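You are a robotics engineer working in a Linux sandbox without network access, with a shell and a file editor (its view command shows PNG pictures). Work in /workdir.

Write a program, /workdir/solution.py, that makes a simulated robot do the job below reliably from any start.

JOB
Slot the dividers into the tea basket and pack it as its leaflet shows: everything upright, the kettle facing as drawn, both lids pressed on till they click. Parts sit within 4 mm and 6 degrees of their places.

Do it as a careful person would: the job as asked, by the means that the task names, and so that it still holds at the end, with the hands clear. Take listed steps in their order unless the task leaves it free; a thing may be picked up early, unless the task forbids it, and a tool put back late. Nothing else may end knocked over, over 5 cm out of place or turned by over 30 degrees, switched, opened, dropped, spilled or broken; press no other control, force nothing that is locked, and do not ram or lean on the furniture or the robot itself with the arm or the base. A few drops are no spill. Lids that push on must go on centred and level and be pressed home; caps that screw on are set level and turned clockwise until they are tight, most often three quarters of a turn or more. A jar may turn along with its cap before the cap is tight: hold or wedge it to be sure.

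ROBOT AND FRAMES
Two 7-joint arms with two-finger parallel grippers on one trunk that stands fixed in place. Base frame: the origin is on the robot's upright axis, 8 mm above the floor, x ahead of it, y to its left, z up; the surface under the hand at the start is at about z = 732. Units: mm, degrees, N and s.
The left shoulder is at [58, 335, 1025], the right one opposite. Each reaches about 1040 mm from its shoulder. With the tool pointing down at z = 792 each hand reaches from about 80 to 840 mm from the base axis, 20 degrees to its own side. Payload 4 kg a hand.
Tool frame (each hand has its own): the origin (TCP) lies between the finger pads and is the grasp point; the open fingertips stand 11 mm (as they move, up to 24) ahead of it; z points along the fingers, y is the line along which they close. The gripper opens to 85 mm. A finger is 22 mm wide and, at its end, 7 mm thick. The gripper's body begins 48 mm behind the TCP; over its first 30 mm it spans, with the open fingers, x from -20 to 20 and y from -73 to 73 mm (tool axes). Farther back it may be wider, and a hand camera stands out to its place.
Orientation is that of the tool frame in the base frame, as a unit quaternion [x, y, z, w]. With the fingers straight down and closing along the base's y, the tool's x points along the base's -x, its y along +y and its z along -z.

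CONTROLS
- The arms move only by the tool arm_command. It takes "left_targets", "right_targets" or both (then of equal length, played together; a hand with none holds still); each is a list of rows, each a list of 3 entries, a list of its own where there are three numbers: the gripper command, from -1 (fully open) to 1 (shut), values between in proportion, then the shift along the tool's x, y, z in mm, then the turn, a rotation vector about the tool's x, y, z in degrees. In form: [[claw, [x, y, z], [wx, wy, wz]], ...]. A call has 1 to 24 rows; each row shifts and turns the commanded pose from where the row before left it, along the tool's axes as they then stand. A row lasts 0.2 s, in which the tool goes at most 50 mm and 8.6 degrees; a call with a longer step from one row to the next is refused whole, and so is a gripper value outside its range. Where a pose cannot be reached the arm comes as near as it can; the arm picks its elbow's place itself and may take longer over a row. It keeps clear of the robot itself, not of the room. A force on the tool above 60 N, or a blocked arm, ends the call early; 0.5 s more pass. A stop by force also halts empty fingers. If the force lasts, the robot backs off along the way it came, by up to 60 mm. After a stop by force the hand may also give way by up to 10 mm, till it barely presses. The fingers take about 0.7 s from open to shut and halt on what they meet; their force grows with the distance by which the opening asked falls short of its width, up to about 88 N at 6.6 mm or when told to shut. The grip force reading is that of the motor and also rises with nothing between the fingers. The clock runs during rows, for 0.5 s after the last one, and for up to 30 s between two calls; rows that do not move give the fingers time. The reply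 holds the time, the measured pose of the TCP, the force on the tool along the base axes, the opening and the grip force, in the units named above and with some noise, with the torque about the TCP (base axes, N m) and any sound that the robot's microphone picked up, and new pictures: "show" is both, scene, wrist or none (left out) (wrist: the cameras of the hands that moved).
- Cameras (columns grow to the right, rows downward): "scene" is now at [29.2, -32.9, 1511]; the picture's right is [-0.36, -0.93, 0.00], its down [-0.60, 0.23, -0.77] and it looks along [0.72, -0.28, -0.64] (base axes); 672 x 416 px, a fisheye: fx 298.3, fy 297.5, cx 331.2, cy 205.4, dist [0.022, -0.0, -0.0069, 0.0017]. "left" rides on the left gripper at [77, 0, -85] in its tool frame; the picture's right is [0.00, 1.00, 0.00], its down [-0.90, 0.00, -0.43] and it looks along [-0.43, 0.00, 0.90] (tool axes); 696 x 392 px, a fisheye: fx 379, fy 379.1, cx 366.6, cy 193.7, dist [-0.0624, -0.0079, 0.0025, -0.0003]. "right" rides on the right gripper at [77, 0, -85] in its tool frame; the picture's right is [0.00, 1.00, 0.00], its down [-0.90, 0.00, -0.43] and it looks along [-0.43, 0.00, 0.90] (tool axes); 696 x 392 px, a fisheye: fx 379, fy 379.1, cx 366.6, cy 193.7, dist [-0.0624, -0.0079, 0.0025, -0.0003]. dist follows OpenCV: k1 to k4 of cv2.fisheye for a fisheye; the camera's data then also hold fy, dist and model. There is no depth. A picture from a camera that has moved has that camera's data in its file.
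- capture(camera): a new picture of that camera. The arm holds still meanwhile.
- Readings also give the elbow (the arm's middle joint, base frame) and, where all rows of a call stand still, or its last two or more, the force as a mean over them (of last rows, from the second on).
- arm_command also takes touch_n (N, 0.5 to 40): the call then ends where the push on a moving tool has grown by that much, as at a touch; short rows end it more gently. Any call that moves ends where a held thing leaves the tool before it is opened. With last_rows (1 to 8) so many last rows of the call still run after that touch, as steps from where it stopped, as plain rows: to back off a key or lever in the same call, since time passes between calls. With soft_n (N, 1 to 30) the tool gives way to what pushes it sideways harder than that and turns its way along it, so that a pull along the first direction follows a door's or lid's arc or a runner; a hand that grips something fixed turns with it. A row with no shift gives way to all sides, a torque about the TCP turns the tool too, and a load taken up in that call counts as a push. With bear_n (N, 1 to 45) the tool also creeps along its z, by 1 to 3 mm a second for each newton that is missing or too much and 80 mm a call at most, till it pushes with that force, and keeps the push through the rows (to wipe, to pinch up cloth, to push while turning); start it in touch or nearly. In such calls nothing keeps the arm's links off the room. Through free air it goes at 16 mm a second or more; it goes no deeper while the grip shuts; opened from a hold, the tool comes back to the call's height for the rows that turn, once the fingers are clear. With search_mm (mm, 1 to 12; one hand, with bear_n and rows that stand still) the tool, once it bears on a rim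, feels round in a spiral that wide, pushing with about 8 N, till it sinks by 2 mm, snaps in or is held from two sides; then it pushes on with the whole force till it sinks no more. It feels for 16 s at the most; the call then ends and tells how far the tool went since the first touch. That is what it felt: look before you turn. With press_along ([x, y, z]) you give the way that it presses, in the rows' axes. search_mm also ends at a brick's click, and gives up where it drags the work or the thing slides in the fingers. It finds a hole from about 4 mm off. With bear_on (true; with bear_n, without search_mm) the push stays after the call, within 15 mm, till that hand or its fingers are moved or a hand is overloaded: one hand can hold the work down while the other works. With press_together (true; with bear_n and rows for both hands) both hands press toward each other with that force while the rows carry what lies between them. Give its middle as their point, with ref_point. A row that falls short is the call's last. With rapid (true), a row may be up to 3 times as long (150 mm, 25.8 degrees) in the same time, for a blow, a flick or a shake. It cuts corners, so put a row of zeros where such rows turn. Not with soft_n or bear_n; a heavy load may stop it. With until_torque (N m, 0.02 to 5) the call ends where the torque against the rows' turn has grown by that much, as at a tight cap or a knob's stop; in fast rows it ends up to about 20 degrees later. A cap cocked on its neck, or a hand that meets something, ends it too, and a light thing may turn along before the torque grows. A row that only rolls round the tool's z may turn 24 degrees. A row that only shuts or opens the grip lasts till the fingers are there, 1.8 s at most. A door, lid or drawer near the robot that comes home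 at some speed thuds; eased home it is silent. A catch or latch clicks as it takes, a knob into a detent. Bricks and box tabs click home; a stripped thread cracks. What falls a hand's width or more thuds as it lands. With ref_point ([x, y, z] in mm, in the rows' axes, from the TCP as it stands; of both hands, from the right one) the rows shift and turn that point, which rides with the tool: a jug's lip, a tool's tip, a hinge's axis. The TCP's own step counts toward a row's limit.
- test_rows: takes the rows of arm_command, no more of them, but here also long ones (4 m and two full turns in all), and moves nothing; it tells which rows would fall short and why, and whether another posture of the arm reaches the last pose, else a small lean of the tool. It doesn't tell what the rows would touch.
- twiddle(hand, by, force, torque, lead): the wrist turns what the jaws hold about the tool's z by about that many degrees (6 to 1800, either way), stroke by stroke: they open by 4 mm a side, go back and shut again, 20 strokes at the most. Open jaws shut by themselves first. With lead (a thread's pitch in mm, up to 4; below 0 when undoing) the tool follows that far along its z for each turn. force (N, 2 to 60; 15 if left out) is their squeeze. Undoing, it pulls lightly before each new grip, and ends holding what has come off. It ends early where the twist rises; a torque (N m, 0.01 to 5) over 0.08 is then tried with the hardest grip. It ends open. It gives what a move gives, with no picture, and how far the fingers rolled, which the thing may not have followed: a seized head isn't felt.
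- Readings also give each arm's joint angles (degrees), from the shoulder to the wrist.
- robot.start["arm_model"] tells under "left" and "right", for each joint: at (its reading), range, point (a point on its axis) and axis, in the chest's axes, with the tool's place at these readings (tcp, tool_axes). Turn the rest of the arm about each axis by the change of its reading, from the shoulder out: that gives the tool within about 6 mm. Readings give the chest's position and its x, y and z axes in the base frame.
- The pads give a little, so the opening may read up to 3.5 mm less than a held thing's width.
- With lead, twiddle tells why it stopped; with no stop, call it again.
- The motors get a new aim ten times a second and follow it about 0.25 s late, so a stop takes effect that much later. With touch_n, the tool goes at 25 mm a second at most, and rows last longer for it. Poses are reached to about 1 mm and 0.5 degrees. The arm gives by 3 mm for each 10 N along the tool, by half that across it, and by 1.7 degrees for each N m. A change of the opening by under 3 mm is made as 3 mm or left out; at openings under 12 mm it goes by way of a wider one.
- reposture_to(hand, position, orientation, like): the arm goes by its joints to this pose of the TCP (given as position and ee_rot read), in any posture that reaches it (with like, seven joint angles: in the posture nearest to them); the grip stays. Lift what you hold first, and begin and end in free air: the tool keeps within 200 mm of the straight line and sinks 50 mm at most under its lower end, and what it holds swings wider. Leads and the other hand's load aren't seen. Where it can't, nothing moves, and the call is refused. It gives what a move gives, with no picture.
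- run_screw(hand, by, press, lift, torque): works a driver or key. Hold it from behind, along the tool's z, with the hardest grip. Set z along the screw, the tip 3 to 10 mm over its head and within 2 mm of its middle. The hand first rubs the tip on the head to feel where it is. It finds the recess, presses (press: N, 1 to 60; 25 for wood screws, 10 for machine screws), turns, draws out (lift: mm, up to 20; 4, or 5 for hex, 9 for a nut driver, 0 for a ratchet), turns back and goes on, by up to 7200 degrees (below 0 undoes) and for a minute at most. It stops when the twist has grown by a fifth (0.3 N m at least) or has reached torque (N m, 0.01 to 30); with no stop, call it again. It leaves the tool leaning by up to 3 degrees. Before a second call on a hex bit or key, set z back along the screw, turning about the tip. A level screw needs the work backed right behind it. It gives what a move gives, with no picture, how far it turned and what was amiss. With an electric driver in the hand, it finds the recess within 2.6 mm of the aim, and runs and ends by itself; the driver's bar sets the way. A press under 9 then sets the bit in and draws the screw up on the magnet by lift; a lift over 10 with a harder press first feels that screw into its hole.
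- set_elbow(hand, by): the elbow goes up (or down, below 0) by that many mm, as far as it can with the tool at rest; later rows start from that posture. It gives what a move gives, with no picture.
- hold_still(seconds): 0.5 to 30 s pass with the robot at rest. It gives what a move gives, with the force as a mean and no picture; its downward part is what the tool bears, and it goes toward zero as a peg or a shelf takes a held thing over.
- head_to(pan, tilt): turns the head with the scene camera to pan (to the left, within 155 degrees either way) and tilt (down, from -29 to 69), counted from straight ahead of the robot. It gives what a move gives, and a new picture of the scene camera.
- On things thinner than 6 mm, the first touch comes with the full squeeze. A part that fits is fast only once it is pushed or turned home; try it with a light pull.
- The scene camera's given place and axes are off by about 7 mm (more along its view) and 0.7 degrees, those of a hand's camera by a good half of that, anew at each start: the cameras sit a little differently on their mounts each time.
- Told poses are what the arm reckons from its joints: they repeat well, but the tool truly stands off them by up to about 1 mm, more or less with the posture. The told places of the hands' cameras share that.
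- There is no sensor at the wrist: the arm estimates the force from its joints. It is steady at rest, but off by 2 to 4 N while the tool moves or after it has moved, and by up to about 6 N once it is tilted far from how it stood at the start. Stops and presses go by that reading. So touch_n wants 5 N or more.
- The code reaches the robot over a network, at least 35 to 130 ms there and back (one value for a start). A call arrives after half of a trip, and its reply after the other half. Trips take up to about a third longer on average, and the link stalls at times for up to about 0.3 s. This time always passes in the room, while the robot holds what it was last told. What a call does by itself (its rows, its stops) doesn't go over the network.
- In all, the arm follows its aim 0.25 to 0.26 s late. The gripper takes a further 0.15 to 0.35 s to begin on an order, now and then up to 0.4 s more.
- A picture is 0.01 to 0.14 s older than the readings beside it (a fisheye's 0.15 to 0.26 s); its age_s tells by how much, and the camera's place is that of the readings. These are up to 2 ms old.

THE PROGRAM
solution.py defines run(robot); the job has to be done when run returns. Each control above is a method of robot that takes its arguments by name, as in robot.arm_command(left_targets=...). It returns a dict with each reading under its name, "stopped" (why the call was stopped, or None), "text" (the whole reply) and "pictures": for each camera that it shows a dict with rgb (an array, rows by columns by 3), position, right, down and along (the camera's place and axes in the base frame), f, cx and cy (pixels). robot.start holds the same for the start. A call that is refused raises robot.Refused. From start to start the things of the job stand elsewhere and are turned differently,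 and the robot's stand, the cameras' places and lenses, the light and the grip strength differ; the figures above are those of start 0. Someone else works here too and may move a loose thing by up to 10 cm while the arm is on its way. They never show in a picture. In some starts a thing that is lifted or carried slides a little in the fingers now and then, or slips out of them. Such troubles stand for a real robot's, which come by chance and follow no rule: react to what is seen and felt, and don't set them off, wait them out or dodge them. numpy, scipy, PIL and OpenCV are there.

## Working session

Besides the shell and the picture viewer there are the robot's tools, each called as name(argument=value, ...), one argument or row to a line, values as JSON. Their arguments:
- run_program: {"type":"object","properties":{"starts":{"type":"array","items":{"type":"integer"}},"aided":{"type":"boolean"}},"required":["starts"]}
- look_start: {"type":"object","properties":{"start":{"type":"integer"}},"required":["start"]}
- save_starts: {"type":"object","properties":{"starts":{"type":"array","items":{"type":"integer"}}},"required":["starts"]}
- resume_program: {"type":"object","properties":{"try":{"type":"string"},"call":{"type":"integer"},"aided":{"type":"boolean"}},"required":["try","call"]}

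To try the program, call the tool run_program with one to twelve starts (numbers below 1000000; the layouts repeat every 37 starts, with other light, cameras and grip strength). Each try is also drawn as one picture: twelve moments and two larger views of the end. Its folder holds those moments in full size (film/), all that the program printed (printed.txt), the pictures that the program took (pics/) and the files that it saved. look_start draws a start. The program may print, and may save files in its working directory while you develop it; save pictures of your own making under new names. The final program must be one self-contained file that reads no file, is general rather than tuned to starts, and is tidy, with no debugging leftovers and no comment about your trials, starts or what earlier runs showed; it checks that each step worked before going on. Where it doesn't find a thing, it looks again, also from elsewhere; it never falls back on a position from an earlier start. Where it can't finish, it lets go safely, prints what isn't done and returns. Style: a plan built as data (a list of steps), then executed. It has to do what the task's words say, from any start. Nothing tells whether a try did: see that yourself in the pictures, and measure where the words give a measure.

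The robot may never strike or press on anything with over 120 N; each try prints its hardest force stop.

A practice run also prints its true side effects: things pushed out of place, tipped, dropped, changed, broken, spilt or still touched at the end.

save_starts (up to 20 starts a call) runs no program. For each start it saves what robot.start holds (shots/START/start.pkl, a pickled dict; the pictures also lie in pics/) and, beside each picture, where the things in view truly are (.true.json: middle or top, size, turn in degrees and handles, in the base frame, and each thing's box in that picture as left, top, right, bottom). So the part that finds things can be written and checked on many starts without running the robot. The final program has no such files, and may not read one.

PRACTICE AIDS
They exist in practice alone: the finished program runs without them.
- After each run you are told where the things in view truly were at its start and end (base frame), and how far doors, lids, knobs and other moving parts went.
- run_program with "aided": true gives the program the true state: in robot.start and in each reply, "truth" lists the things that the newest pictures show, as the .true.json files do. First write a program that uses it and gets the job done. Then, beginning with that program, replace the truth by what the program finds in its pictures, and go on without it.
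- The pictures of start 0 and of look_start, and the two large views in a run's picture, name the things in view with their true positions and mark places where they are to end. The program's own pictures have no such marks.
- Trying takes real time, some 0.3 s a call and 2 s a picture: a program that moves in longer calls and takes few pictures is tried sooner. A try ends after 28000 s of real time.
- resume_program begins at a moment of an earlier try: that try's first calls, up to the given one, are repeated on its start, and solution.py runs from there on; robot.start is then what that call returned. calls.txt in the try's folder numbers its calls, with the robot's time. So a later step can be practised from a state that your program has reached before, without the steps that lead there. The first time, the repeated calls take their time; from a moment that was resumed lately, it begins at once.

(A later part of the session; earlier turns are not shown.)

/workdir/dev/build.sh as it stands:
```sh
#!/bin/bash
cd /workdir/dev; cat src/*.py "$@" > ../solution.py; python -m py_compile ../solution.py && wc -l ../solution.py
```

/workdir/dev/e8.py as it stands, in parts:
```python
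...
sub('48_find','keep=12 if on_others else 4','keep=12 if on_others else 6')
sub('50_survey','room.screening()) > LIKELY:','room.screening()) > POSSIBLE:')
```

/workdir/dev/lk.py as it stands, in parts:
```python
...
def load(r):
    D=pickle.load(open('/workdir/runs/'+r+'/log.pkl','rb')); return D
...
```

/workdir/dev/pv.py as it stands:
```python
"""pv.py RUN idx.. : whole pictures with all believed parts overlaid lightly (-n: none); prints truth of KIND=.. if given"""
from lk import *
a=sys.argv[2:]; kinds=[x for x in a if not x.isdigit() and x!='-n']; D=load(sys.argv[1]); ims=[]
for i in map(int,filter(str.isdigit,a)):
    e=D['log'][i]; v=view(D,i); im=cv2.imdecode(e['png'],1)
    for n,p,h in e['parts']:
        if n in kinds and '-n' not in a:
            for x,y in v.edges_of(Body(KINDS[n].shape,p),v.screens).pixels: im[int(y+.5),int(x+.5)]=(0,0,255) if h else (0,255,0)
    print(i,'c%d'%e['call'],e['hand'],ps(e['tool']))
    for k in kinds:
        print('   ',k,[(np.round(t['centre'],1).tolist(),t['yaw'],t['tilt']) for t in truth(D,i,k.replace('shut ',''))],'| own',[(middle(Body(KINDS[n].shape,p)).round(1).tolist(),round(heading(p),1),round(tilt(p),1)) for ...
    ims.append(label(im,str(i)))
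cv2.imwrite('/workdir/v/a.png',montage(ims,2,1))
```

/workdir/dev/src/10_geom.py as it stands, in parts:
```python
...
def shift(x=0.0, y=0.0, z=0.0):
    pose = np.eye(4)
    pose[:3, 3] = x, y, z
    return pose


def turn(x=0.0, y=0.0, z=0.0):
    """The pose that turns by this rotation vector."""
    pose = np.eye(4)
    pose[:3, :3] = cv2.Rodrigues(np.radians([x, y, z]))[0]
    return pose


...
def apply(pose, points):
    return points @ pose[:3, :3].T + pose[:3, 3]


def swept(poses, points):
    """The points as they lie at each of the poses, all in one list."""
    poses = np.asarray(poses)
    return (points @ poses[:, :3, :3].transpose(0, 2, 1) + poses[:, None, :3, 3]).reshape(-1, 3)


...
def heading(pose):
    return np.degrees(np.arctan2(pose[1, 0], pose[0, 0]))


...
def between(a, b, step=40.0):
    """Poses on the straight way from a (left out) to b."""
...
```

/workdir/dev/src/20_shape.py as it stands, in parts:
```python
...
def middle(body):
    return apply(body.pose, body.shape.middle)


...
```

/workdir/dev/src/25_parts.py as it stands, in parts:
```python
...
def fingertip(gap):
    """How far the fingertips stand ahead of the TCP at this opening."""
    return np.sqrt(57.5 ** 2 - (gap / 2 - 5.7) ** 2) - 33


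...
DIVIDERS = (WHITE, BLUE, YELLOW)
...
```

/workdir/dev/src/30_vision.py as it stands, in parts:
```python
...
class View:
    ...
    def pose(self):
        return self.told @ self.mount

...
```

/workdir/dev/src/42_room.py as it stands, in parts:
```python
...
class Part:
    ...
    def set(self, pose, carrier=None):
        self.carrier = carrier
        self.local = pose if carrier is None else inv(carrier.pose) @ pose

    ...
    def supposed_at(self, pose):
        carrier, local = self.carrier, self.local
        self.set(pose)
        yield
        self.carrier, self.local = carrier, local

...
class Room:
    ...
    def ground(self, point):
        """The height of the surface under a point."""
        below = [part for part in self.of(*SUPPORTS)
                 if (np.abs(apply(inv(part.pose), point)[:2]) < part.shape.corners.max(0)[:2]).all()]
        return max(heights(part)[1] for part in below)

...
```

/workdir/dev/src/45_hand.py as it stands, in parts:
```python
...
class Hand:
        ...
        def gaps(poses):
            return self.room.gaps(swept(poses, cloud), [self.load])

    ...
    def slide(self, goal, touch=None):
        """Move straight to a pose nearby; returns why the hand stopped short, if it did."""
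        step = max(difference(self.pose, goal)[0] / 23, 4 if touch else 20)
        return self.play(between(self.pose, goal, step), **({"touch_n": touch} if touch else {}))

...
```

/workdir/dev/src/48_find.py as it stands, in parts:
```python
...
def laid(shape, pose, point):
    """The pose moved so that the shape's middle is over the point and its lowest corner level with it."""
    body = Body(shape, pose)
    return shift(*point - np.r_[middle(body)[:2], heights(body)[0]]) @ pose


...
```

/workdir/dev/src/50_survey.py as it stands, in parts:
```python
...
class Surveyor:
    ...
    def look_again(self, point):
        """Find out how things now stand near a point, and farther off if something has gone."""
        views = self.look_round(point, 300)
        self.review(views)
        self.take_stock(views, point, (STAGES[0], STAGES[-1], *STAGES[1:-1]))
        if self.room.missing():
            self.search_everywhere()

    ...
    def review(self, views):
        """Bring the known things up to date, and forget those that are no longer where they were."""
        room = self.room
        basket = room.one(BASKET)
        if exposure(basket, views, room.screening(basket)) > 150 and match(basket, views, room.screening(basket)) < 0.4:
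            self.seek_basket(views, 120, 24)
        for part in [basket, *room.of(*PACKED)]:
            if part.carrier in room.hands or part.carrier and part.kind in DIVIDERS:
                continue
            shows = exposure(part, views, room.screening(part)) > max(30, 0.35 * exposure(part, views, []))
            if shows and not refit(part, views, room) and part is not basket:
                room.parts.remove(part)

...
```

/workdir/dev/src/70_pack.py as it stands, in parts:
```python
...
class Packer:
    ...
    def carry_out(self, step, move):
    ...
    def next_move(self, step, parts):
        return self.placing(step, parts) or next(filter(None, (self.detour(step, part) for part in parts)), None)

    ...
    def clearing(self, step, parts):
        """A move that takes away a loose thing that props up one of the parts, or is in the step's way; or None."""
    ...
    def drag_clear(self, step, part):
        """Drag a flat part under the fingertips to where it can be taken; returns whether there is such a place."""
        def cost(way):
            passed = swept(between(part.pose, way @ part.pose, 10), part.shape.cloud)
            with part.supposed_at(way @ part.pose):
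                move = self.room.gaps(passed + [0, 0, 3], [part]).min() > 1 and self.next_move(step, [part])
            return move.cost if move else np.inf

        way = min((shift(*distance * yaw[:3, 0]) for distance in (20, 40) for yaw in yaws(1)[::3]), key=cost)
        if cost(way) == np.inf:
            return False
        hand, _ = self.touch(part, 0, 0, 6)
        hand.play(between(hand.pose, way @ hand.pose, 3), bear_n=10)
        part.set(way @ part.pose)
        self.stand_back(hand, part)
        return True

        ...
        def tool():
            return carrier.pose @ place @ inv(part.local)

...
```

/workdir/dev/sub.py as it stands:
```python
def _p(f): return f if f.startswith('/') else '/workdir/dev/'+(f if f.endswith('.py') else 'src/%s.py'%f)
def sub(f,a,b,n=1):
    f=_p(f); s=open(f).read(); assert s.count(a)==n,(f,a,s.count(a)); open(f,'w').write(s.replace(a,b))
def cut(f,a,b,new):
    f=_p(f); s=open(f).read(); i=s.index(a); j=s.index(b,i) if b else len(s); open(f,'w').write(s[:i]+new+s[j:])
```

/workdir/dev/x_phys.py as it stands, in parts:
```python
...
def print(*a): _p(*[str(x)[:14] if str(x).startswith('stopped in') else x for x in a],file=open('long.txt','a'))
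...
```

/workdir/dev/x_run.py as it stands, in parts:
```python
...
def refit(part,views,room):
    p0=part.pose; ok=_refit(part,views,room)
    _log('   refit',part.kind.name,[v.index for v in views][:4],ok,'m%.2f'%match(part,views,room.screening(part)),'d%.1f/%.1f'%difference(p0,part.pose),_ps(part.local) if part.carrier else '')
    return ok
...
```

View /workdir/runs/037_start7/film.png

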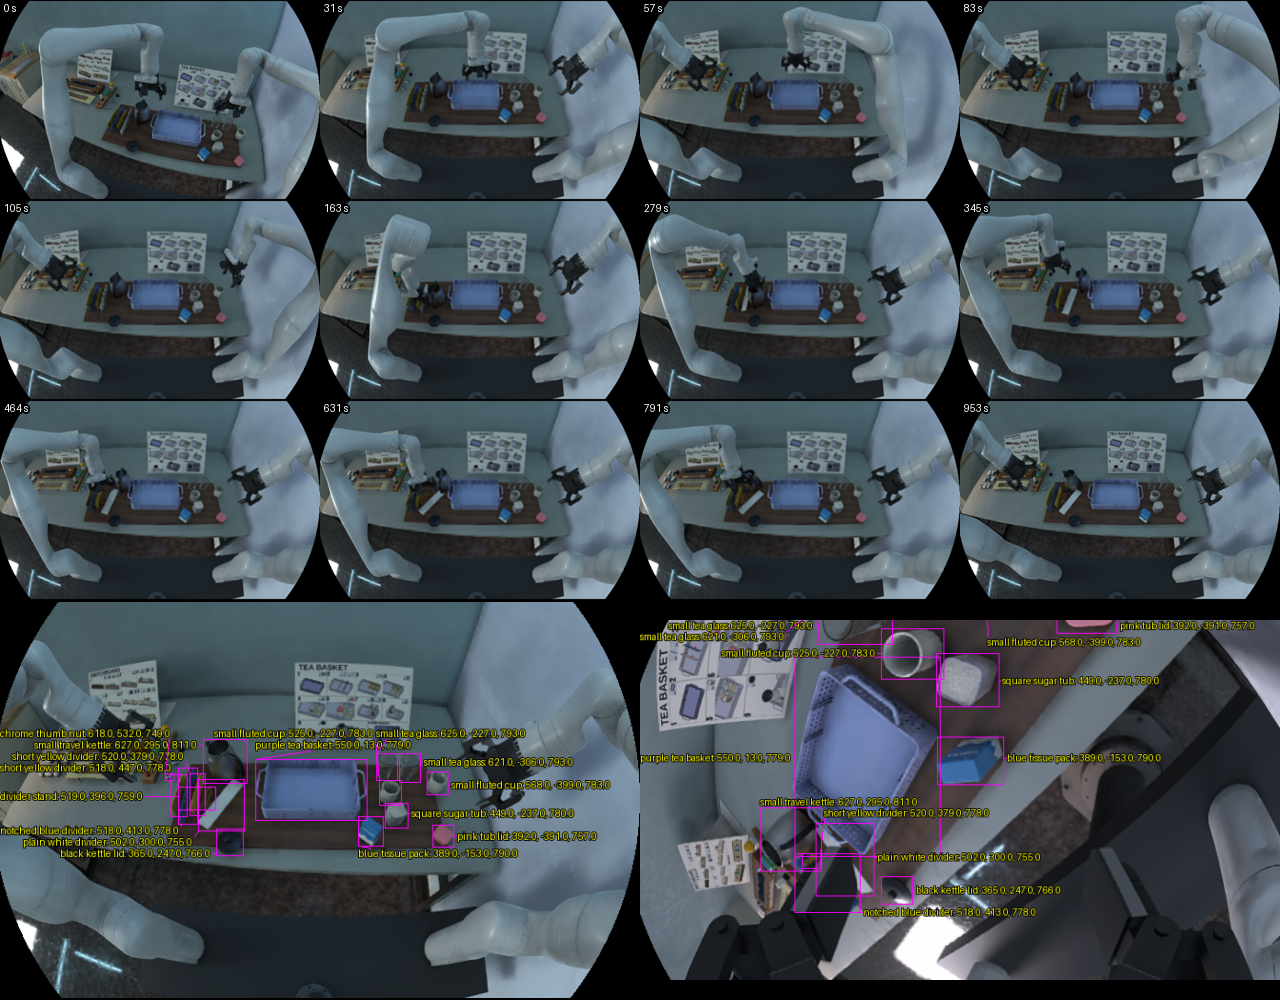

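```bash
cd /workdir/dev; grep -n -i "sink" src/2*.py; sed -n '/^def divider/,/^$/p' src/25_parts.py | head -70; cat > t.py <<'E'
from lk import *
for r,rng in (('037_start7',[*range(78,84),*range(122,130),*range(166,174)]),('036_start1',range(126,134))):
  A,M=pickle.load(open('/workdir/runs/%s/mot.pkl'%r,'rb'))
  for c,n,k,rep,st,t in M:
    if c in rng: print(c,round(k['left_targets'][0][0],2),np.round(rep['left_position'],1),rep['left_finger_gap'],rep['left_finger_force'],rep['left_wrist_force'],str(st)[:30])
E
OMP_NUM_THREADS=1 python t.py; python pv.py 037_start7 13 21 29 22 "white divider" -n
```

```text
src/25_parts.py:52:# sink is how much deeper than the pose the fingertips go, unless they touch something.
src/25_parts.py:53:Grasp = namedtuple("Grasp", "pose width cost sink", defaults=[0])
src/25_parts.py:109:    by_edges = [hold._replace(pose=turn(x=-90) @ hold.pose, sink=10)
def divider(name, half, tint, hue, low_notches=(), high_notches=()):
    outline = [(-half, 3), (3 - half, 0)]
    for x in low_notches:
        outline += [(x - 1.8, 0), (x - 1.8, 22), (x + 1.8, 22), (x + 1.8, 0)]
    outline += [(half - 3, 0), (half, 3), (half, 43.8)]
    for x in high_notches:
        outline += [(x + 4, 43.8), (x + 1.8, 39), (x + 1.8, 22), (x - 1.8, 22), (x - 1.8, 39), (x - 4, 43.8)]
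    outline += [(-half, 43.8)]
    holds = grasps([(x, 0, 32) for x in (56 - half, 40 - half, half - 56)], 3, pitches=(0, 15, 30, 45))
    by_edges = [hold._replace(pose=turn(x=-90) @ hold.pose, sink=10)
                for hold in grasps([(x, -21.9, 11) for x in (35, -35, half - 12, 12 - half)], 44, (0, 180), (0,))]
    by_an_end = grasps([(half - 9, 0, 24)], 3, (0, 180), (0, 30, 60, 120, 150, 180), 1, 0)
    return Kind(name, Shape([Skin(plate(outline, 3.3), tint)]), 2, FIRM, holds, by_edges + by_an_end, [turn(x=90)],
                hue, hue_from=30, clarity=0.5)

78 0.46 [428.7 310.  785.4] 22.8 0.0 [0.4, -2.3, 3.9] None
79 0.46 [428.4 310.2 785. ] 22.8 0.1 [-1.4, -1.6, 3.5] None
80 0.46 [428.3 310.2 784.9] 22.8 0.2 [-1.4, -1.4, 3.1] None
82 1.0 [428.4 310.3 783.9] 0.0 39.1 [-1.2, -0.5, 0.7] None
83 1.0 [428.4 310.2 784.1] 0.0 39.8 [-1.0, -0.5, 0.6] None
122 -0.51 [423.2 313.1 778.5] 64.0 0.2 [0.4, 1.0, 0.6] None
123 -0.51 [423.4 312.8 778.5] 64.0 0.0 [0.0, 0.4, 1.2] None
124 -0.51 [423.4 312.9 778.5] 64.0 0.0 [-0.1, 0.4, 1.4] None
126 -0.51 [424.5 312.4 773. ] 64.4 0.6 [1.6, -0.4, 2.1] stopped in row 3 (left hand): 
127 -0.51 [424.1 312.6 776.5] 64.0 0.0 [0.9, 0.0, -1.1] None
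128 0.15 [424.2 312.4 776.6] 36.0 0.2 [0.2, -0.3, -0.8] None
129 0.15 [424.1 312.4 776.5] 36.0 0.0 [0.3, -0.2, -0.7] None
166 -0.51 [424.6 317.7 778. ] 64.4 0.1 [0.8, -0.9, 1.0] None
167 -0.51 [423.5 318.6 778.1] 64.4 0.0 [-0.2, -1.2, 0.2] None
168 -0.51 [423.5 318.6 778.1] 64.4 0.0 [-0.2, -1.2, 0.1] None
170 -0.51 [423.7 319.1 773.6] 64.4 0.2 [-0.4, -2.1, 0.7] stopped in row 3 (left hand): 
171 -0.51 [423.9 318.  776.9] 64.4 0.2 [0.4, -2.1, 0.6] None
172 0.15 [424.  318.2 777.3] 36.4 0.2 [-0.3, -1.3, 2.7] None
173 0.15 [424.  318.4 777.3] 36.4 0.4 [0.0, -1.2, 2.7] None
126 -0.36 [462.  508.5 766.4] 58.5 0.0 [-1.7, 0.1, -1.0] None
127 -0.36 [462.2 509.8 765.3] 58.5 0.0 [-1.6, 0.1, -0.3] None
128 -0.36 [462.1 509.8 765.3] 58.5 0.0 [-1.5, 0.1, -0.4] None
130 -0.36 [461.7 509.7 760.1] 58.5 0.0 [-1.4, -2.3, -0.2] stopped in row 3 (left hand): 
131 -0.36 [461.5 510.1 762.2] 58.5 0.1 [-1.8, -1.2, -1.8] None
132 0.15 [461.6 509.7 762.8] 44.0 45.8 [-2.4, -2.3, 0.8] None
133 0.15 [461.6 509.9 762.8] 44.0 45.7 [-2.4, -2.5, 2.5] None
13 c81 left (428.3 310.2 784.9 y-179.3 t117.3)
    white divider [([512.0, 315.0, 780.0], -9.0, 94)] | own [([515.3, 325.7, 777.6], np.float64(0.7), np.float64(62.8))]
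21 c125 left (423.4 312.9 778.5 y-8.2 t171.7)
    white divider [([508.0, 304.0, 755.0], -8.0, 98)] | own [([507.5, 304.2, 755.2], np.float64(172.0), np.float64(98.0))]
29 c169 left (423.5 318.6 778.1 y167.4 t171.8)
    white divider [([506.0, 303.0, 755.0], -13.0, 98)] | own [([506.8, 303.3, 755.2], np.float64(-12.5), np.float64(98.4))]
22 c140 left (468.3 296.9 943.7 y-169.7 t176.4)
    white divider [([506.0, 303.0, 755.0], -13.0, 98)] | own []
```

View /workdir/v/a.png

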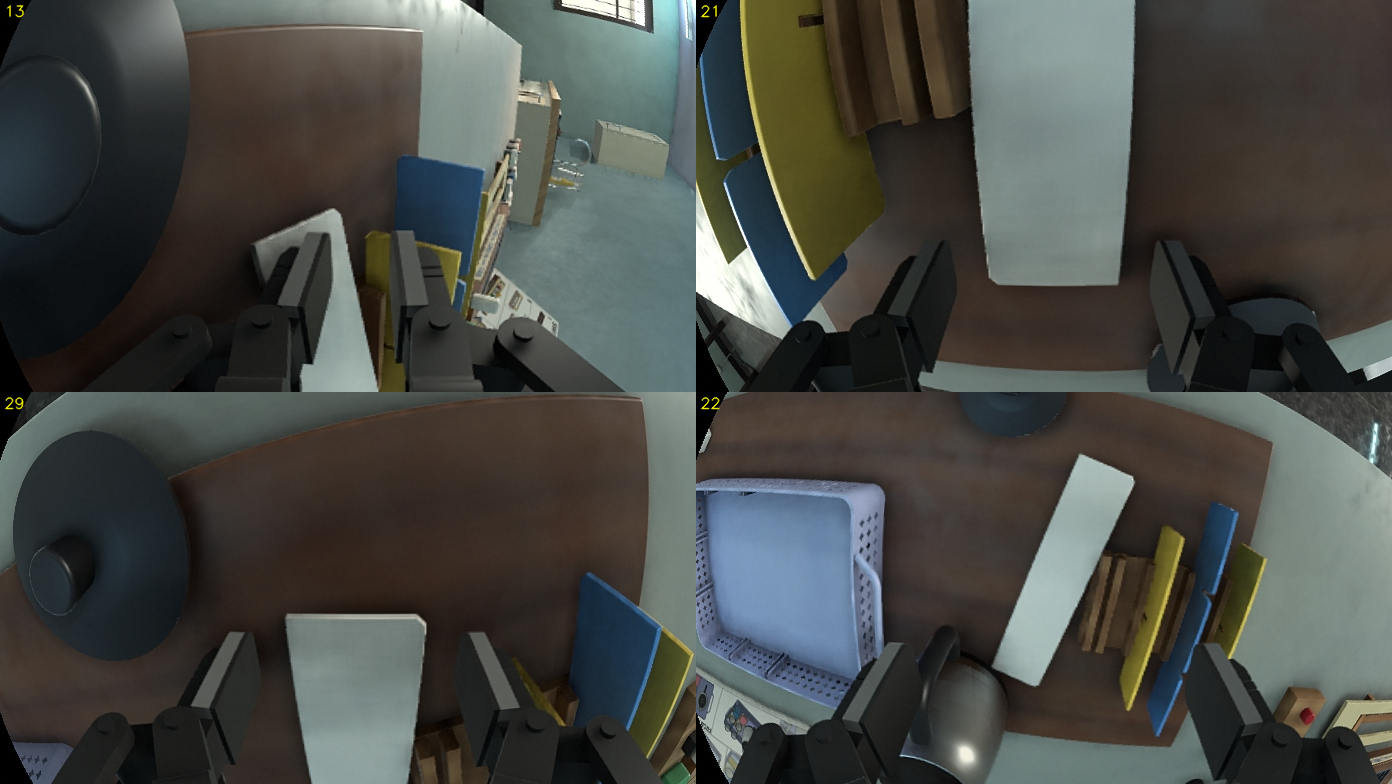

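```bash
cd /workdir/dev; cat > t.py <<'E'
from sub import sub
sub('70_pack','''            hand.slide(hand.pose @ shift(z=fingertip(hand.gap) - fingertip(grasp.width) + 0.5))
''','''            rise = fingertip(hand.gap) - fingertip(grasp.width) + abs(tool[2, 1]) * (hand.gap - grasp.width) / 2
            hand.slide(hand.pose @ shift(z=rise + 0.5))
''')
sub('70_pack','''        move = self.next_move(step, parts) or self.clearing(step, parts)
        if move:
            self.carry_out(step, move)
''','''        if move := self.next_move(step, parts):
            self.carry_out(step, move)
        elif move := self.clearing(step, parts):
            self.carry_out(step, move)
            self.surveyor.look_again(middle(parts[0]))
''')
E
python t.py; python -V; ./build.sh x_run.py x_res.py
```

```text
Python 3.13.15
2245 ../solution.py
```

resume_program(
  try="034_start7",
  call=95,
  aided=true,
)

```text
start 7: the program ran to its end; ended at 606 s after 254 calls; force stops 0; side effects: none; picture: runs/038_start7/film.png
truly, at the start (base frame, mm): purple tea basket middle [550.0, 13.0, 779.0], turned -90.0 degrees; short yellow divider middle [515.0, 441.0, 778.0], turned 0.0 degrees; notched blue divider middle [515.0, 407.0, 778.0], turned 0.0 degrees; short yellow divider middle [515.0, 373.0, 778.0], turned 0.0 degrees; plain white divider middle [515.0, 339.0, 778.0], turned 0.0 degrees; small travel kettle middle [574.0, 256.0, 811.0], turned -90.0 degrees; small tea glass middle [625.0, -227.0, 793.0], turned 90.0 degrees; small fluted cup middle [525.0, -227.0, 783.0], turned 90.0 degrees; small tea glass middle [621.0, -306.0, 793.0], turned -155.0 degrees; small fluted cup middle [568.0, -399.0, 783.0], turned -178.0 degrees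; square sugar tub middle [449.0, -237.0, 780.0], turned 104.0 degrees; blue tissue pack middle [389.0, -153.0, 790.0], turned -132.0 degrees; black kettle lid middle [365.0, 247.0, 766.0], turned -62.0 degrees; pink tub lid middle [392.0, -391.0, 757.0], turned -45.0 degrees; wooden packing board middle [515.0, 28.0, 745.0], turned -90.0 degrees; divider stand middle [515.0, 390.0, 759.0], turned -90.0 degrees
truly, at the end (base frame, mm): purple tea basket middle [550.0, 13.0, 779.0], turned -90.0 degrees; short yellow divider middle [515.0, 442.0, 778.0], turned 0.0 degrees; notched blue divider middle [515.0, 408.0, 778.0], turned 0.0 degrees; short yellow divider middle [515.0, 374.0, 778.0], turned 0.0 degrees; plain white divider middle [515.0, 314.0, 762.0], turned -1.0 degrees; small travel kettle middle [619.0, 227.0, 811.0], turned -90.0 degrees; small tea glass middle [625.0, -227.0, 793.0], turned 90.0 degrees; small fluted cup middle [525.0, -227.0, 783.0], turned 90.0 degrees; small tea glass middle [621.0, -306.0, 793.0], turned -155.0 degrees; small fluted cup middle [568.0, -399.0, 783.0], turned -178.0 degrees; square sugar tub middle [449.0, -237.0, 780.0], turned 104.0 degrees; blue tissue pack middle [389.0, -153.0, 790.0], turned -132.0 degrees; black kettle lid middle [365.0, 247.0, 766.0], turned -62.0 degrees; pink tub lid middle [392.0, -391.0, 757.0], turned -45.0 degrees; divider stand middle [515.0, 392.0, 759.0], turned -90.0 degrees; chrome thumb nut middle [618.0, 532.0, 749.0], turned 87.0 degrees
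Setback: the kettle did not come up.
Setback: the fingers missed the white divider.
Setback: there is no way to move the white divider.
Setback: there is no way to move the white divider.
Setback: there is no way to move the white divider.
Setback: there is no way to move the white divider.
Setback: there is no way to move the white divider.
Setback: there is no way to move the white divider.
Setback: there is no way to move the white divider.
Stopped: there is no way to move the white divider.
Not done: white divider, blue divider, yellow divider, yellow divider, cup, cup, sugar tub, pink lid, tissue pack, glass, glass, kettle, kettle lid.
calls 254 t463 c47 the kettle did not come up; c119 the fingers missed the white divider; c146 there is no way to move the white divider; c163 there is no way to move the white divider; c180 there is no way to move the white divider; c197 there is no way to move the white divider; c214 there is no way to move the white divider; c231 there is no way to move the white divider; c248 there is no way to move the white divider 9
```

```bash
cd /workdir; grep -v "refit \(glass\|cup\|pink\|sugar\|tissue\|kettle lid\|basket\|blue\|yellow\)" runs/038_start7/long.txt | sed -n 21,75p | cut -c1-170; cd dev; python pv.py 038_start7 19 20 22 24 "white divider" -n; cat src/48_find.py
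```

```text
c0 RECOVER
c19    refit kettle [0, 1, 2] False m0.03 d0.0/0.0 
c19    seek white divider 3 0.44 0.00
c19    seek kettle 912 1.01 0.80 0.76 0.75 0.75 0.74
c19   add kettle (516.6 250.7 749.6 y-89.5 t0.0)
c19    seek white divider 10260 0.88 0.88 0.88 0.88 0.70 0.71 0.70 0.71 0.51 0.65 0.44 0.60
c30    seek white divider 1 0.91
c30   add white divider (515.3 341.7 767.7 y-0.1 t62.9)
c30   examine white divider 0.88 (515.4 341.7 767.4 y-0.2 t61.7) True 5
c30 STEP white divider t73
c30  pick left cost 0.9 (516.6 250.7 749.6 y-89.5 t0.0) tool (516.9 217.7 874.7 y0.5 t168.0) -> (635.4 194.7 874.7 y0.1 t168.0)
c36    refit kettle [6] True m0.59 d0.6/0.5 
c46    gap 5.2 grip 47
c47    ! stopped in row 4 (left hand): the held thing left the tool; the commanded pose is now the measured one None
c47    slide stop [-1.   1.   0.8] [-0. -0. -0.]
c47 TROUBLE advance the kettle did not come up
c47 RECOVER
c64    refit white divider [8, 9, 10] True m0.25 d1.8/0.2 
c64    seek kettle 912 0.96 0.78 0.75 0.73 0.73 0.71
c64   add kettle (517.7 248.0 749.6 y-89.1 t0.0)
c64 STEP white divider t139
c64  pick left cost 0.9 (517.7 248.0 749.6 y-89.1 t0.0) tool (517.2 281.0 874.7 y0.9 t168.0) -> (635.3 260.7 874.7 y0.1 t168.0)
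c68    refit kettle [11] True m0.54 d0.5/0.0 
c74    gap 5.2 grip 48
c81    load 13 m0.28 gap 5.2 grip 48
c87    down board [ 0.2 -0.4 -0.1] F [1. 0. 3.]
c92    refit kettle [16] True m0.59 d0.9/0.3 (-199.3 119.4 -0.0 y0.3 t0.0)
c102    refit white divider [17, 18, 19] True m0.40 d0.9/0.1 
c102    refit kettle [17, 18, 19] True m0.50 d0.5/0.2 (-199.5 119.9 -0.0 y0.5 t0.0)
c102 STEP white divider t219
c102  pick left cost 9.2 (515.3 339.2 767.7 y0.0 t62.9) tool (599.7 330.3 797.9 y0.0 t152.9) -> (542.2 16.8 959.5 y0.0 t135.0)
c108    refit white divider [20] True m0.30 d4.8/0.2 
c119 TROUBLE grip the fingers missed the white divider
c119 RECOVER
c136    refit kettle [22, 23, 24] True m0.47 d0.2/0.1 (-199.7 120.1 0.0 y0.7 t0.0)
c136    seek white divider 3 0.45 0.00
c136    seek white divider 10260 0.94 0.94 0.00 0.94 0.94 0.94 0.94 0.94 0.94 0.94 0.60 0.00
c146    seek white divider 1 0.98
c146   add white divider (515.4 333.5 772.3 y-1.3 t117.5)
c146   examine white divider 0.94 (515.5 333.5 772.3 y-1.3 t117.4) True 27
c146 STEP white divider t302
c146 TROUBLE advance there is no way to move the white divider
c146 RECOVER
c163    refit kettle [28, 29, 30] True m0.48 d0.1/0.0 (-199.6 120.0 -0.0 y0.7 t0.0)
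c163    refit white divider [28, 29, 30] True m0.78 d0.1/0.0 
c163 STEP white divider t326
c163 TROUBLE advance there is no way to move the white divider
c163 RECOVER
c180    refit kettle [31, 32, 33] True m0.50 d0.2/0.1 (-199.5 119.9 -0.0 y0.7 t0.0)
c180    refit white divider [31, 32, 33] True m0.79 d0.1/0.0 
c180 STEP white divider t351
c180 TROUBLE advance there is no way to move the white divider
c180 RECOVER
c197    refit kettle [34, 35, 36] True m0.49 d0.2/0.2 (-199.3 119.8 -0.0 y0.4 t0.0)
c197    refit white divider [34, 35, 36] True m0.80 d0.0/0.0 
19 c102 left (556.0 313.8 965.9 y-10.2 t176.5)
    white divider [([515.0, 319.0, 763.0], 0.0, 120)] | own [([515.8, 320.5, 777.7], np.float64(0.1), np.float64(62.9))]
20 c108 left (600.5 357.1 851.3 y-0.1 t152.9)
    white divider [([515.0, 319.0, 763.0], 0.0, 120)] | own [([515.4, 319.7, 777.7], np.float64(0.0), np.float64(62.9))]
22 c130 left (475.7 313.2 966.6 y-169.7 t176.6)
    white divider [([515.0, 314.0, 762.0], -1.0, 117)] | own []
24 c136 left (556.0 312.6 965.8 y-10.1 t176.5)
    white divider [([515.0, 314.0, 762.0], -1.0, 117)] | own []
# ---------------------------------------------------------------- finding things in pictures

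Find = namedtuple("Find", "score kind pose")

LEVEL, SHOVED, LOOSE = (4, 4, 0, 0, 0, 4), (12, 12, 0, 0, 0, 6), (4, 4, 4, 6, 6, 6)
SEATED, SLIDING = (1, 0.7, 1, 0, 0, 0), (3, 0.7, 3, 1, 5, 1)
SURE, LIKELY, POSSIBLE, GONE = 0.72, 0.45, 0.38, 0.33
STAGES = ("standing", "astray", "lying", "propped", "dropped")


def spaced(low, high, step):
    """The middles of equal stretches, none longer than step, that fill a range."""
    ends = np.linspace(low, high, int(np.ceil((high - low) / step)) + 1)
    return (ends[1:] + ends[:-1]) / 2


def laid(shape, pose, point):
    """The pose moved so that the shape's middle is over the point and its lowest corner level with it."""
    body = Body(shape, pose)
    return shift(*point - np.r_[middle(body)[:2], heights(body)[0]]) @ pose


def search(shape, poses, views, reach, spread, others=(), reaches=(8, 3, 1.5), keep=3, plausible=lambda pose: True):
    """The best fits of a shape that start within reach of one of the poses, as (match, pose)."""
    starts = []
    for _, pose in sorted((scan(Body(shape, pose), views, reach) for pose in poses), key=lambda found: -found[0])[:400]:
        new = len(starts) < keep and all(np.any(np.array(difference(pose, start)) > (12, 20)) for start in starts)
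        if new and plausible(pose):
            starts.append(pose)
    return sorted((fit(Body(shape, pose), views, spread, others, reaches=reaches) for pose in starts),
                  key=lambda found: -found[0])


def fit_lengthwise(body, views, spread, others, axes=np.eye(4)):
    """Fit a divider from several starts along its length, as its long edges match at any of them."""
    fits = {x: fit(Body(body.shape, body.pose @ shift(x)), views, spread, others, axes) for x in range(-30, 31, 10)}
    return fits[max(fits, key=lambda x: fits[x][0] - 0.04 * (x != 0))]


def stands_out(body, views, others):
    """How much more often the colour just beyond a flat body's top is unlike its usual one than that along its rim."""
    top, shares = body.shape.points[body.shape.points[:, 2] == 0], []
    for view in views:
        rim, beyond = (np.log(colours(apply(body.pose, top + margin * top / (top.max(0) + 1)), [view], others))
                       for margin in (-12, 22))
        if len(rim) and len(beyond):
            off_rim, off_beyond = (np.linalg.norm(these - np.median(rim, 0), axis=1) for these in (rim, beyond))
            limit = np.median(off_beyond) / 2
            shares.append(np.mean(off_beyond > limit) - np.mean(off_rim > limit))
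    return np.mean(shares or [0])


def yaws(symmetry):
    return [turn(z=yaw) for yaw in np.arange(0, 360 / symmetry, 15)]


def lifted(spots, *lifts):
    return [spot @ shift(z=lift) for spot in spots for lift in lifts]


def stances(kind, room, stage, focus):
    """Poses from which to seek a kind of thing at one of the STAGES; a dropped one is sought near the focus."""
    board, basket = room.one(BOARD).pose, room.one(BASKET).pose
    xs, ys = spaced(-430, 430, 80), spaced(-160, 160, 80)
    on_board = [board @ shift(x, y) for x in xs for y in ys]
    on_board = [spot for spot in on_board if (np.abs((inv(basket) @ spot)[:2, 3]) > (125, 80)).any()]
    beside = [board @ shift(x, y, -10) for x in [-470, *xs, 470, 550] for y in [-200, *ys, 200]
              if abs(x) > 430 or abs(y) > 160]
    inside = [basket @ shift(x, y, FLOOR) for x in spaced(-120, 120, 80) for y in (-40, 40)]
    edges = ([board @ shift(x, 160 * side, -10) @ turn(z=90 * side) for x in xs for side in (1, -1)]
             + [board @ shift(430, y, -10) for y in ys])
    near = lifted([at_height(shift(*focus) @ shift(x, y), board[2, 3]) for x in (-80, 0, 80) for y in (-80, 0, 80)],
                  3, 18, 33, 48, 63)
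    upright, lying = yaws(kind.symmetry), [yaw @ rest for yaw in yaws(1) for rest in kind.rests]
    tipped = [yaw @ turn(*share * rotation_vector(rest))
              for yaw in yaws(1) for rest in kind.rests or [turn(y=60)] for share in (0.3, 0.65)]
    choices = {"standing": [(on_board, upright)],
               "astray": [(beside + inside, upright), (edges, [turn(y=16) @ yaw for yaw in upright])],
               "lying": [(beside + on_board + inside, lying)],
               "propped": [(beside + inside, [yaw @ turn(y=60) for yaw in yaws(1) if kind.rests])],
               "dropped": [(near, tipped + lying + upright)]}
    if kind in DIVIDERS:
        fine = [turn(z=yaw) for yaw in range(0, 360, 6)]
        choices = {"standing": [([board @ shift(x, 0, STAND_FLOOR) for x in xs[:3]], [turn(z=90)])],
                   "astray": [(lifted(on_board, STAND_FLOOR), fine[10:21]), (inside, fine[:16:15])],
                   "lying": [(beside + on_board + inside, [yaw @ turn(x=90) for yaw in fine[:30]])],
                   "propped": [(lifted(on_board + inside, 6), [yaw @ turn(x=40) for yaw in fine])],
                   "dropped": [(near, [yaw @ turn(x=lean) for yaw in fine[:30] for lean in (90, 58, 28, 0, -28, -58)]),
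                               (near[::5], [yaw @ turn(y=slope) @ turn(x=lean)
                                            for yaw in fine for slope in (20, 40) for lean in (0, 90)])]}
    return [laid(kind.shape, spot @ attitude, spot[:3, 3])
            for spots, attitudes in choices[stage] for spot in spots for attitude in attitudes]


def distances(body, other):
    """How far points all over a body are from another one."""
    return other.shape.distance(apply(inv(other.pose) @ body.pose, body.shape.cloud))


def overlaps(body, others):
    return any(np.mean(distances(body, other) < -2) > 0.04 for other in others)


def looks_right(kind, pose, views, others):
    """Whether a thing at this pose would be fairly well in sight, and the pictures show its hue there."""
    body = Body(kind.shape, pose)
    hues = (hue(body, lowest, views, others) for lowest in {0, kind.hue_from})
    return ((not kind.hue or any(np.linalg.norm(seen - kind.hue) < 0.36 for seen in hues))
            and exposure(body, views, others) > 0.3 * exposure(body, views, []))


def rate(kind, pose, views, others):
    """How surely a thing of this kind is at this pose: about 1 for certain, 0 where it can't be."""
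    body = Body(kind.shape, pose)
    solid = [other for other in others if not (kind in DIVIDERS and other.kind in (STAND, *DIVIDERS))]
    if not looks_right(kind, pose, views, others) or overlaps(body, solid):
        return 0.0
    return match(body, views, others) / (0.8 if kind in DIVIDERS and tilt(pose) > 5 else kind.clarity)


def settled(kind, pose, views, room, others):
    """The pose refitted flat on what is under it, if the pictures agree with that."""
    body = Body(kind.shape, pose)
    centre, up = middle(body), pose[2, :3]
    ground = room.ground(centre)
    wanted = max(((rest @ spin)[2, :3] for rest in (np.eye(4), *kind.rests) for spin in alike(kind)), key=up.dot)
    if up @ wanted < np.cos(np.radians(13)) or abs(heights(body)[0] - ground) > 5.5:
        return pose
    flat = laid(kind.shape, pose @ turn(*np.degrees(np.cross(wanted, up))), np.r_[centre[:2], ground])
    score, flat = fit(Body(kind.shape, flat), views, LEVEL, others, reaches=(4, 1.5))
    return flat if score > 0.82 * match(body, views, others) else pose


def seek(kind, poses, views, room, reach=44, on_others=False):
    """Finds of a kind of thing that start from these poses, beside the known things or also on them."""
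    others, finds = room.screening(), []
    for view in views:
        view.blot_out(room.of(LEAFLET) if on_others else others)
    spread = LEVEL if kind in DIVIDERS and tilt(poses[0]) < 1 else LOOSE
    for _, pose in search(kind.shape, poses, views, reach, spread, others, keep=12 if on_others else 6,
                          plausible=lambda pose: not on_others or looks_right(kind, pose, views, others)):
        if kind in DIVIDERS:
            _, pose = fit_lengthwise(Body(kind.shape, pose), views, spread, others)
        pose = settled(kind, pose, views, room, others)
        if kind in DIVIDERS and tilt(pose) > 35:
            turned = pose @ shift(*2 * kind.shape.middle) @ turn(y=180)
            pose = max(pose, turned, key=lambda pose: match(Body(kind.shape, pose), views, others))
        finds.append(Find(rate(kind, pose, views, others), kind, pose))
    return finds


def refit(part, views, room):
    """Bring a part's pose up to date; returns whether the pictures bear it out.

    At rest it keeps its height and tilt, unless several pictures speak against that.
    """
    others, held = room.screening(part), part.carrier in room.hands
    axes, starts = (part.pose, part.carrier.swings()) if held else (np.eye(4), [part.pose])
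    score, pose = fit(part, views, LEVEL, others, axes)
    if held or score < SURE * part.kind.clarity:
        wide_score, wide = max((fit(Body(part.shape, start), views, SHOVED, others, axes, (18, 6, 3, 1.5))
                                for start in starts), key=lambda found: found[0])
        if wide_score > 1.1 * score + 0.1:
            score, pose = wide_score, wide
    if part.kind is not BASKET:
        loose_score, loose = fit(Body(part.shape, pose), views, LOOSE, others)
        if (held or len(views) > 1) and loose_score > 1.1 * score + 0.1:
            score, pose = loose_score, loose
        elif loose_score > 1.4 * score + 0.1 and max(difference(pose, loose)) > 5:
            return False
    if score > GONE * part.kind.clarity:
        part.set(pose, part.carrier)
    return score > GONE * part.kind.clarity


def refit_load(hand, view, room):
    """Find out, from the hand's own view and one from the side, whether its load has slid in the fingers."""
    load, basket, aside = hand.load, room.one(BASKET), hand.other.look()
    aside.screens.append(Body(gripper(round(hand.gap)), hand.pose))
    score, pose = fit(basket, [aside], (2, 2, 2, 0, 0, 0), [load, *room.screening(basket)], reaches=(4, 1.5))
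    if score > LIKELY:
        aside.told = basket.pose @ inv(pose) @ aside.told
    view.screens.pop()
    views, refine = ([aside], fit_lengthwise) if load.kind in DIVIDERS else ([aside, view], fit)
    score, pose = refine(load, views, SLIDING, room.screening(), hand.pose)
    if score > 1.2 * fit(load, views, SEATED, room.screening(), hand.pose, (1.5,))[0] + 0.03:
        load.set(pose, hand)
```

View /workdir/v/a.png

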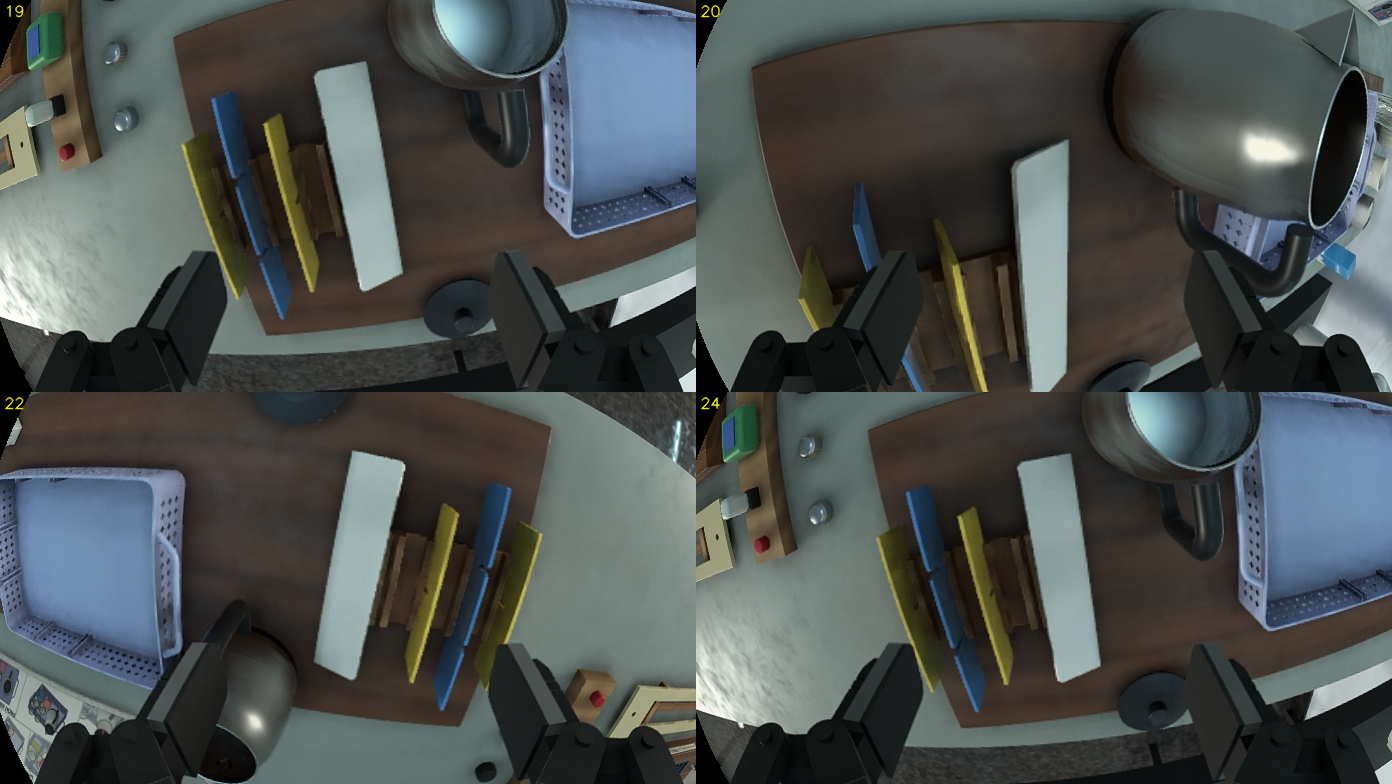

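```bash
cd /workdir/dev; cat > t.py <<'E'
from sub import sub
sub('70_pack','''        """Drag a flat part under the fingertips to where it can be taken; returns whether there is such a place."""
        def cost(way):
            passed = swept(between(part.pose, way @ part.pose, 10), part.shape.cloud)
            with part.supposed_at(way @ part.pose):
                move = self.room.gaps(passed + [0, 0, 3], [part]).min() > 1 and self.next_move(step, [part])
''','''        """Drag a fallen divider to where it lies flat and can be taken; returns whether there is such a place."""
        def end(way):
            centre = apply(way, middle(part))
            flat = turn(z=heading(part.pose)) @ turn(x=90 * np.sign(part.pose[2, 1]))
            return laid(part.shape, flat, np.r_[centre[:2], self.room.ground(centre)])

        def cost(way):
            passed = swept([*between(part.pose, way @ part.pose, 10), end(way)], part.shape.cloud)
            with part.supposed_at(end(way)):
                move = self.room.gaps(passed + [0, 0, 3], [part]).min() > 1 and self.next_move(step, [part])
''')
sub('70_pack','part.set(way @ part.pose)\n','part.set(end(way))\n')
sub('50_survey','''        """Bring the known things up to date, and forget those that are no longer where they were."""''','''        """Bring the known things up to date; forget those that are gone, and fallen dividers, which tip easily."""''')
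sub('50_survey','''            if shows and not refit(part, views, room) and part is not basket:
''','''            if shows and (part.kind in DIVIDERS and part.fallen or not refit(part, views, room)) and part is not basket:
''')
E
python t.py; ./build.sh x_run.py x_res.py; awk 'length>120' src/*.py
```

```text
2250 ../solution.py
```

resume_program(
  try="034_start7",
  call=95,
  aided=true,
)

```text
start 7: the program ran to its end; ended at 694 s after 292 calls; force stops 0; side effects: none; picture: runs/039_start7/film.png
truly, at the start (base frame, mm): purple tea basket middle [550.0, 13.0, 779.0], turned -90.0 degrees; short yellow divider middle [515.0, 441.0, 778.0], turned 0.0 degrees; notched blue divider middle [515.0, 407.0, 778.0], turned 0.0 degrees; short yellow divider middle [515.0, 373.0, 778.0], turned 0.0 degrees; plain white divider middle [515.0, 339.0, 778.0], turned 0.0 degrees; small travel kettle middle [574.0, 256.0, 811.0], turned -90.0 degrees; small tea glass middle [625.0, -227.0, 793.0], turned 90.0 degrees; small fluted cup middle [525.0, -227.0, 783.0], turned 90.0 degrees; small tea glass middle [621.0, -306.0, 793.0], turned -155.0 degrees; small fluted cup middle [568.0, -399.0, 783.0], turned -178.0 degrees; square sugar tub middle [449.0, -237.0, 780.0], turned 104.0 degrees; blue tissue pack middle [389.0, -153.0, 790.0], turned -132.0 degrees; black kettle lid middle [365.0, 247.0, 766.0], turned -62.0 degrees; pink tub lid middle [392.0, -391.0, 757.0], turned -45.0 degrees; wooden packing board middle [515.0, 28.0, 745.0], turned -90.0 degrees; divider stand middle [515.0, 390.0, 759.0], turned -90.0 degrees
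truly, at the end (base frame, mm): purple tea basket middle [550.0, 15.0, 779.0], turned -90.0 degrees; short yellow divider middle [516.0, 444.0, 778.0], turned 0.0 degrees; notched blue divider middle [516.0, 410.0, 778.0], turned 0.0 degrees; short yellow divider middle [515.0, 376.0, 778.0], turned 0.0 degrees; plain white divider middle [550.0, 19.0, 776.0], turned 0.0 degrees; small travel kettle middle [618.0, 229.0, 811.0], turned -90.0 degrees; small tea glass middle [625.0, -227.0, 793.0], turned 90.0 degrees; small fluted cup middle [525.0, -227.0, 783.0], turned 90.0 degrees; small tea glass middle [621.0, -306.0, 793.0], turned -155.0 degrees; small fluted cup middle [568.0, -399.0, 783.0], turned -178.0 degrees; square sugar tub middle [449.0, -237.0, 780.0], turned 104.0 degrees; blue tissue pack middle [389.0, -153.0, 790.0], turned -132.0 degrees; black kettle lid middle [365.0, 247.0, 766.0], turned -62.0 degrees; pink tub lid middle [392.0, -391.0, 757.0], turned -45.0 degrees; divider stand middle [515.0, 393.0, 759.0], turned -90.0 degrees; chrome thumb nut middle [618.0, 532.0, 749.0], turned 87.0 degrees
Setback: the white divider is not where it was.
Setback: the white divider is not where it was.
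Setback: the fingers missed the white divider.
Not done: blue divider, yellow divider, yellow divider, cup, cup, sugar tub, pink lid, tissue pack, glass, glass, kettle, kettle lid.
calls 292 t590 c94 the white divider is not where it was; c139 the white divider is not where it was; c182 the fingers missed the white divider; c224 handover 4
```

```bash
cd /workdir; grep -v "refit \(glass\|cup\|pink\|sugar\|tissue\|kettle\|basket\|blue\|yellow\)" runs/039_start7/long.txt | sed -n 28,90p | cut -c1-170; cd dev; sed -n 39,64p ../runs/034_start9/long.txt | cut -c1-170
```

```text
c30   examine white divider 0.91 (515.3 341.8 767.7 y-0.2 t62.7) True 5
c30 STEP white divider t77
c30  pick left cost 0.9 (516.5 250.8 749.6 y-89.4 t0.0) tool (516.8 217.8 874.7 y0.6 t168.0) -> (635.4 194.7 874.7 y0.1 t168.0)
c44    gap 5.6 grip 48
c52    load 8 m0.34 gap 5.2 grip 48
c59    down board [-0.4  0.5  0.5] F [ 0. -1.  5.]
c74    seek white divider 3 0.41 0.00
c74    seek white divider 10260 0.97 0.97 0.97 0.97 0.97 0.97 0.97 0.79 0.97 0.60 0.00 0.40
c84    seek white divider 1 0.97
c84   add white divider (515.7 336.6 772.9 y-180.0 t118.2)
c84   examine white divider 0.97 (515.6 336.5 772.9 y-179.9 t118.5) True 17
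c84 STEP white divider t206
c89    touch white divider left -1.0
c94    refit white divider [18] False m0.01 d0.0/0.0 
c94 TROUBLE advance the white divider is not where it was
c94 RECOVER
c113    seek white divider 3 0.49 0.12
c113    seek white divider 10260 1.01 1.01 1.01 1.01 1.01 1.01 0.64 0.80 1.01 0.26 0.00 0.05
c124    seek white divider 1 0.95
c124   add white divider (515.4 336.3 772.9 y0.0 t118.2)
c124   examine white divider 1.01 (515.4 336.4 772.1 y0.0 t117.6) True 24
c124 STEP white divider t295
c128    touch white divider left -2.8
c133    refit white divider [25] True m0.50 d11.1/0.0 
c133 STEP white divider t315
c133  pick left cost 8.4 (509.6 332.1 751.2 y0.0 t90.0) tool (425.4 310.1 774.4 y0.0 t180.0) -> (497.8 16.8 959.5 y-0.0 t135.0)
c139    refit white divider [26] False m0.46 d0.0/0.0 
c139 TROUBLE grip the white divider is not where it was
c139 RECOVER
c156    seek white divider 3 0.42 0.42 0.12
c156    seek white divider 10260 1.08 1.08 1.08 1.08 1.08 1.08 1.08 1.08 0.00 0.58 0.00 0.66
c166    seek white divider 1 1.10
c166   add white divider (512.0 332.1 758.7 y0.0 t98.4)
c166   examine white divider 1.08 (512.0 332.1 758.8 y-0.0 t99.7) True 32
c166 STEP white divider t383
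c166  pick left cost 8.4 (512.0 332.1 758.7 y0.0 t98.4) tool (427.8 307.0 778.4 y-180.0 t171.6) -> (417.8 16.8 959.5 y180.0 t135.0)
c172    refit white divider [33] True m0.85 d0.8/0.1 
c179    slide stop [-0.4 -1.7  5. ] [0. 0. 4.]
c182 TROUBLE grip the fingers missed the white divider
c182 RECOVER
c198    seek white divider 3 0.00 0.13 0.00
c198    seek white divider 10260 1.05 1.05 1.05 0.80 1.05 1.05 0.00 0.00 0.51 0.32 0.48 0.36
c208    seek white divider 1 1.09
c208   add white divider (514.5 326.3 760.2 y-9.1 t94.9)
c208   examine white divider 1.05 (514.4 326.3 759.9 y-9.1 t95.3) True 40
c208 STEP white divider t466
c208  pick left cost 12.6 (514.5 326.3 760.2 y-9.1 t94.9) tool (426.8 316.4 777.8 y-9.1 t174.5) -> (497.8 16.8 959.5 y-0.0 t135.0)
c213    refit white divider [41] True m0.90 d0.4/0.1 
c220    slide stop [-0.8 -0.8  3.9] [-1.  0.  3.]
c223    gap 44.4 grip 43
c224 HANDOVER
c227  pick right cost 0.0 (582.1 16.1 928.0 y-0.1 t44.6) tool (622.2 -16.5 961.1 y-0.1 t135.4) -> (622.2 -16.8 960.5 y-0.0 t135.0)
c233    refit white divider [43] True m0.79 d2.7/0.4 (84.0 -21.9 22.1 y-0.0 t90.0)
c242    gap 2.8 grip 44
c247 INSPECT
c255    load 45 m0.40 gap 2.8 grip 44 SLID [-1.   0.2  2.8] [-0.7 -1.4  0.2]
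c255 STEP white divider t538
c262    load 47 m0.33 gap 2.8 grip 44
c270    down basket [ 0.2  0.  -0.5] F [-1. -2.  6.]
c275    refit white divider [50] True m0.67 d0.4/0.1 (-4.9 0.1 4.0 y89.9 t0.0)
c81 DROP white divider 0 (489.9 299.4 825.1 y8.9 t1.1)
c83 TROUBLE advance dropped
c83 RECOVER
c101    refit basket [19, 20, 21] True m0.72 d0.2/0.2 
c101    refit kettle lid [19, 20, 21] True m0.46 d0.8/0.2 
c101    refit kettle [19, 20, 21] True m0.56 d0.2/0.1 
c101    refit blue divider [19, 20, 21] True m0.69 d0.6/0.0 
c101    refit yellow divider [19, 20, 21] True m0.68 d0.8/0.0 
c101    refit yellow divider [19, 20, 21] True m0.61 d5.4/0.0 
c101    seek white divider 3 0.26 0.07 0.00
c101    seek white divider 10260 1.03 1.03 1.03 1.03 1.03 1.03 0.83 0.65 0.00 0.70 0.81 0.27
c112    seek white divider 1 1.03
c112   add white divider (488.4 299.3 775.8 y-171.0 t58.0)
c112   examine white divider 1.03 (488.5 299.2 776.0 y-171.1 t58.8) True 24
c112 STEP white divider t371
c112  pick left cost 6.9 (488.4 299.3 775.8 y-171.0 t58.0) tool (404.1 292.5 806.9 y-171.0 t148.0) -> (542.2 16.8 959.5 y0.0 t135.0)
c118    refit white divider [25] True m0.86 d0.6/0.1 
c129    gap 44.0 grip 70
c130 HANDOVER
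c132  pick right cost 0.0 (457.6 16.3 927.6 y-0.1 t45.1) tool (417.3 -16.4 960.3 y179.9 t134.9) -> (417.8 -16.8 960.5 y-180.0 t135.0)
c141    refit white divider [27] False m0.07 d0.0/0.0 (-84.2 -21.9 16.2 y-0.0 t90.0)
c141 TROUBLE grip the white divider is not where it was
c141 RECOVER
c157    refit basket [28, 29, 30] True m0.71 d0.9/0.1 
c157    refit kettle lid [28, 29, 30] True m0.42 d1.3/0.1 
c157    refit glass [28, 29, 30] True m0.33 d0.8/0.2 
```

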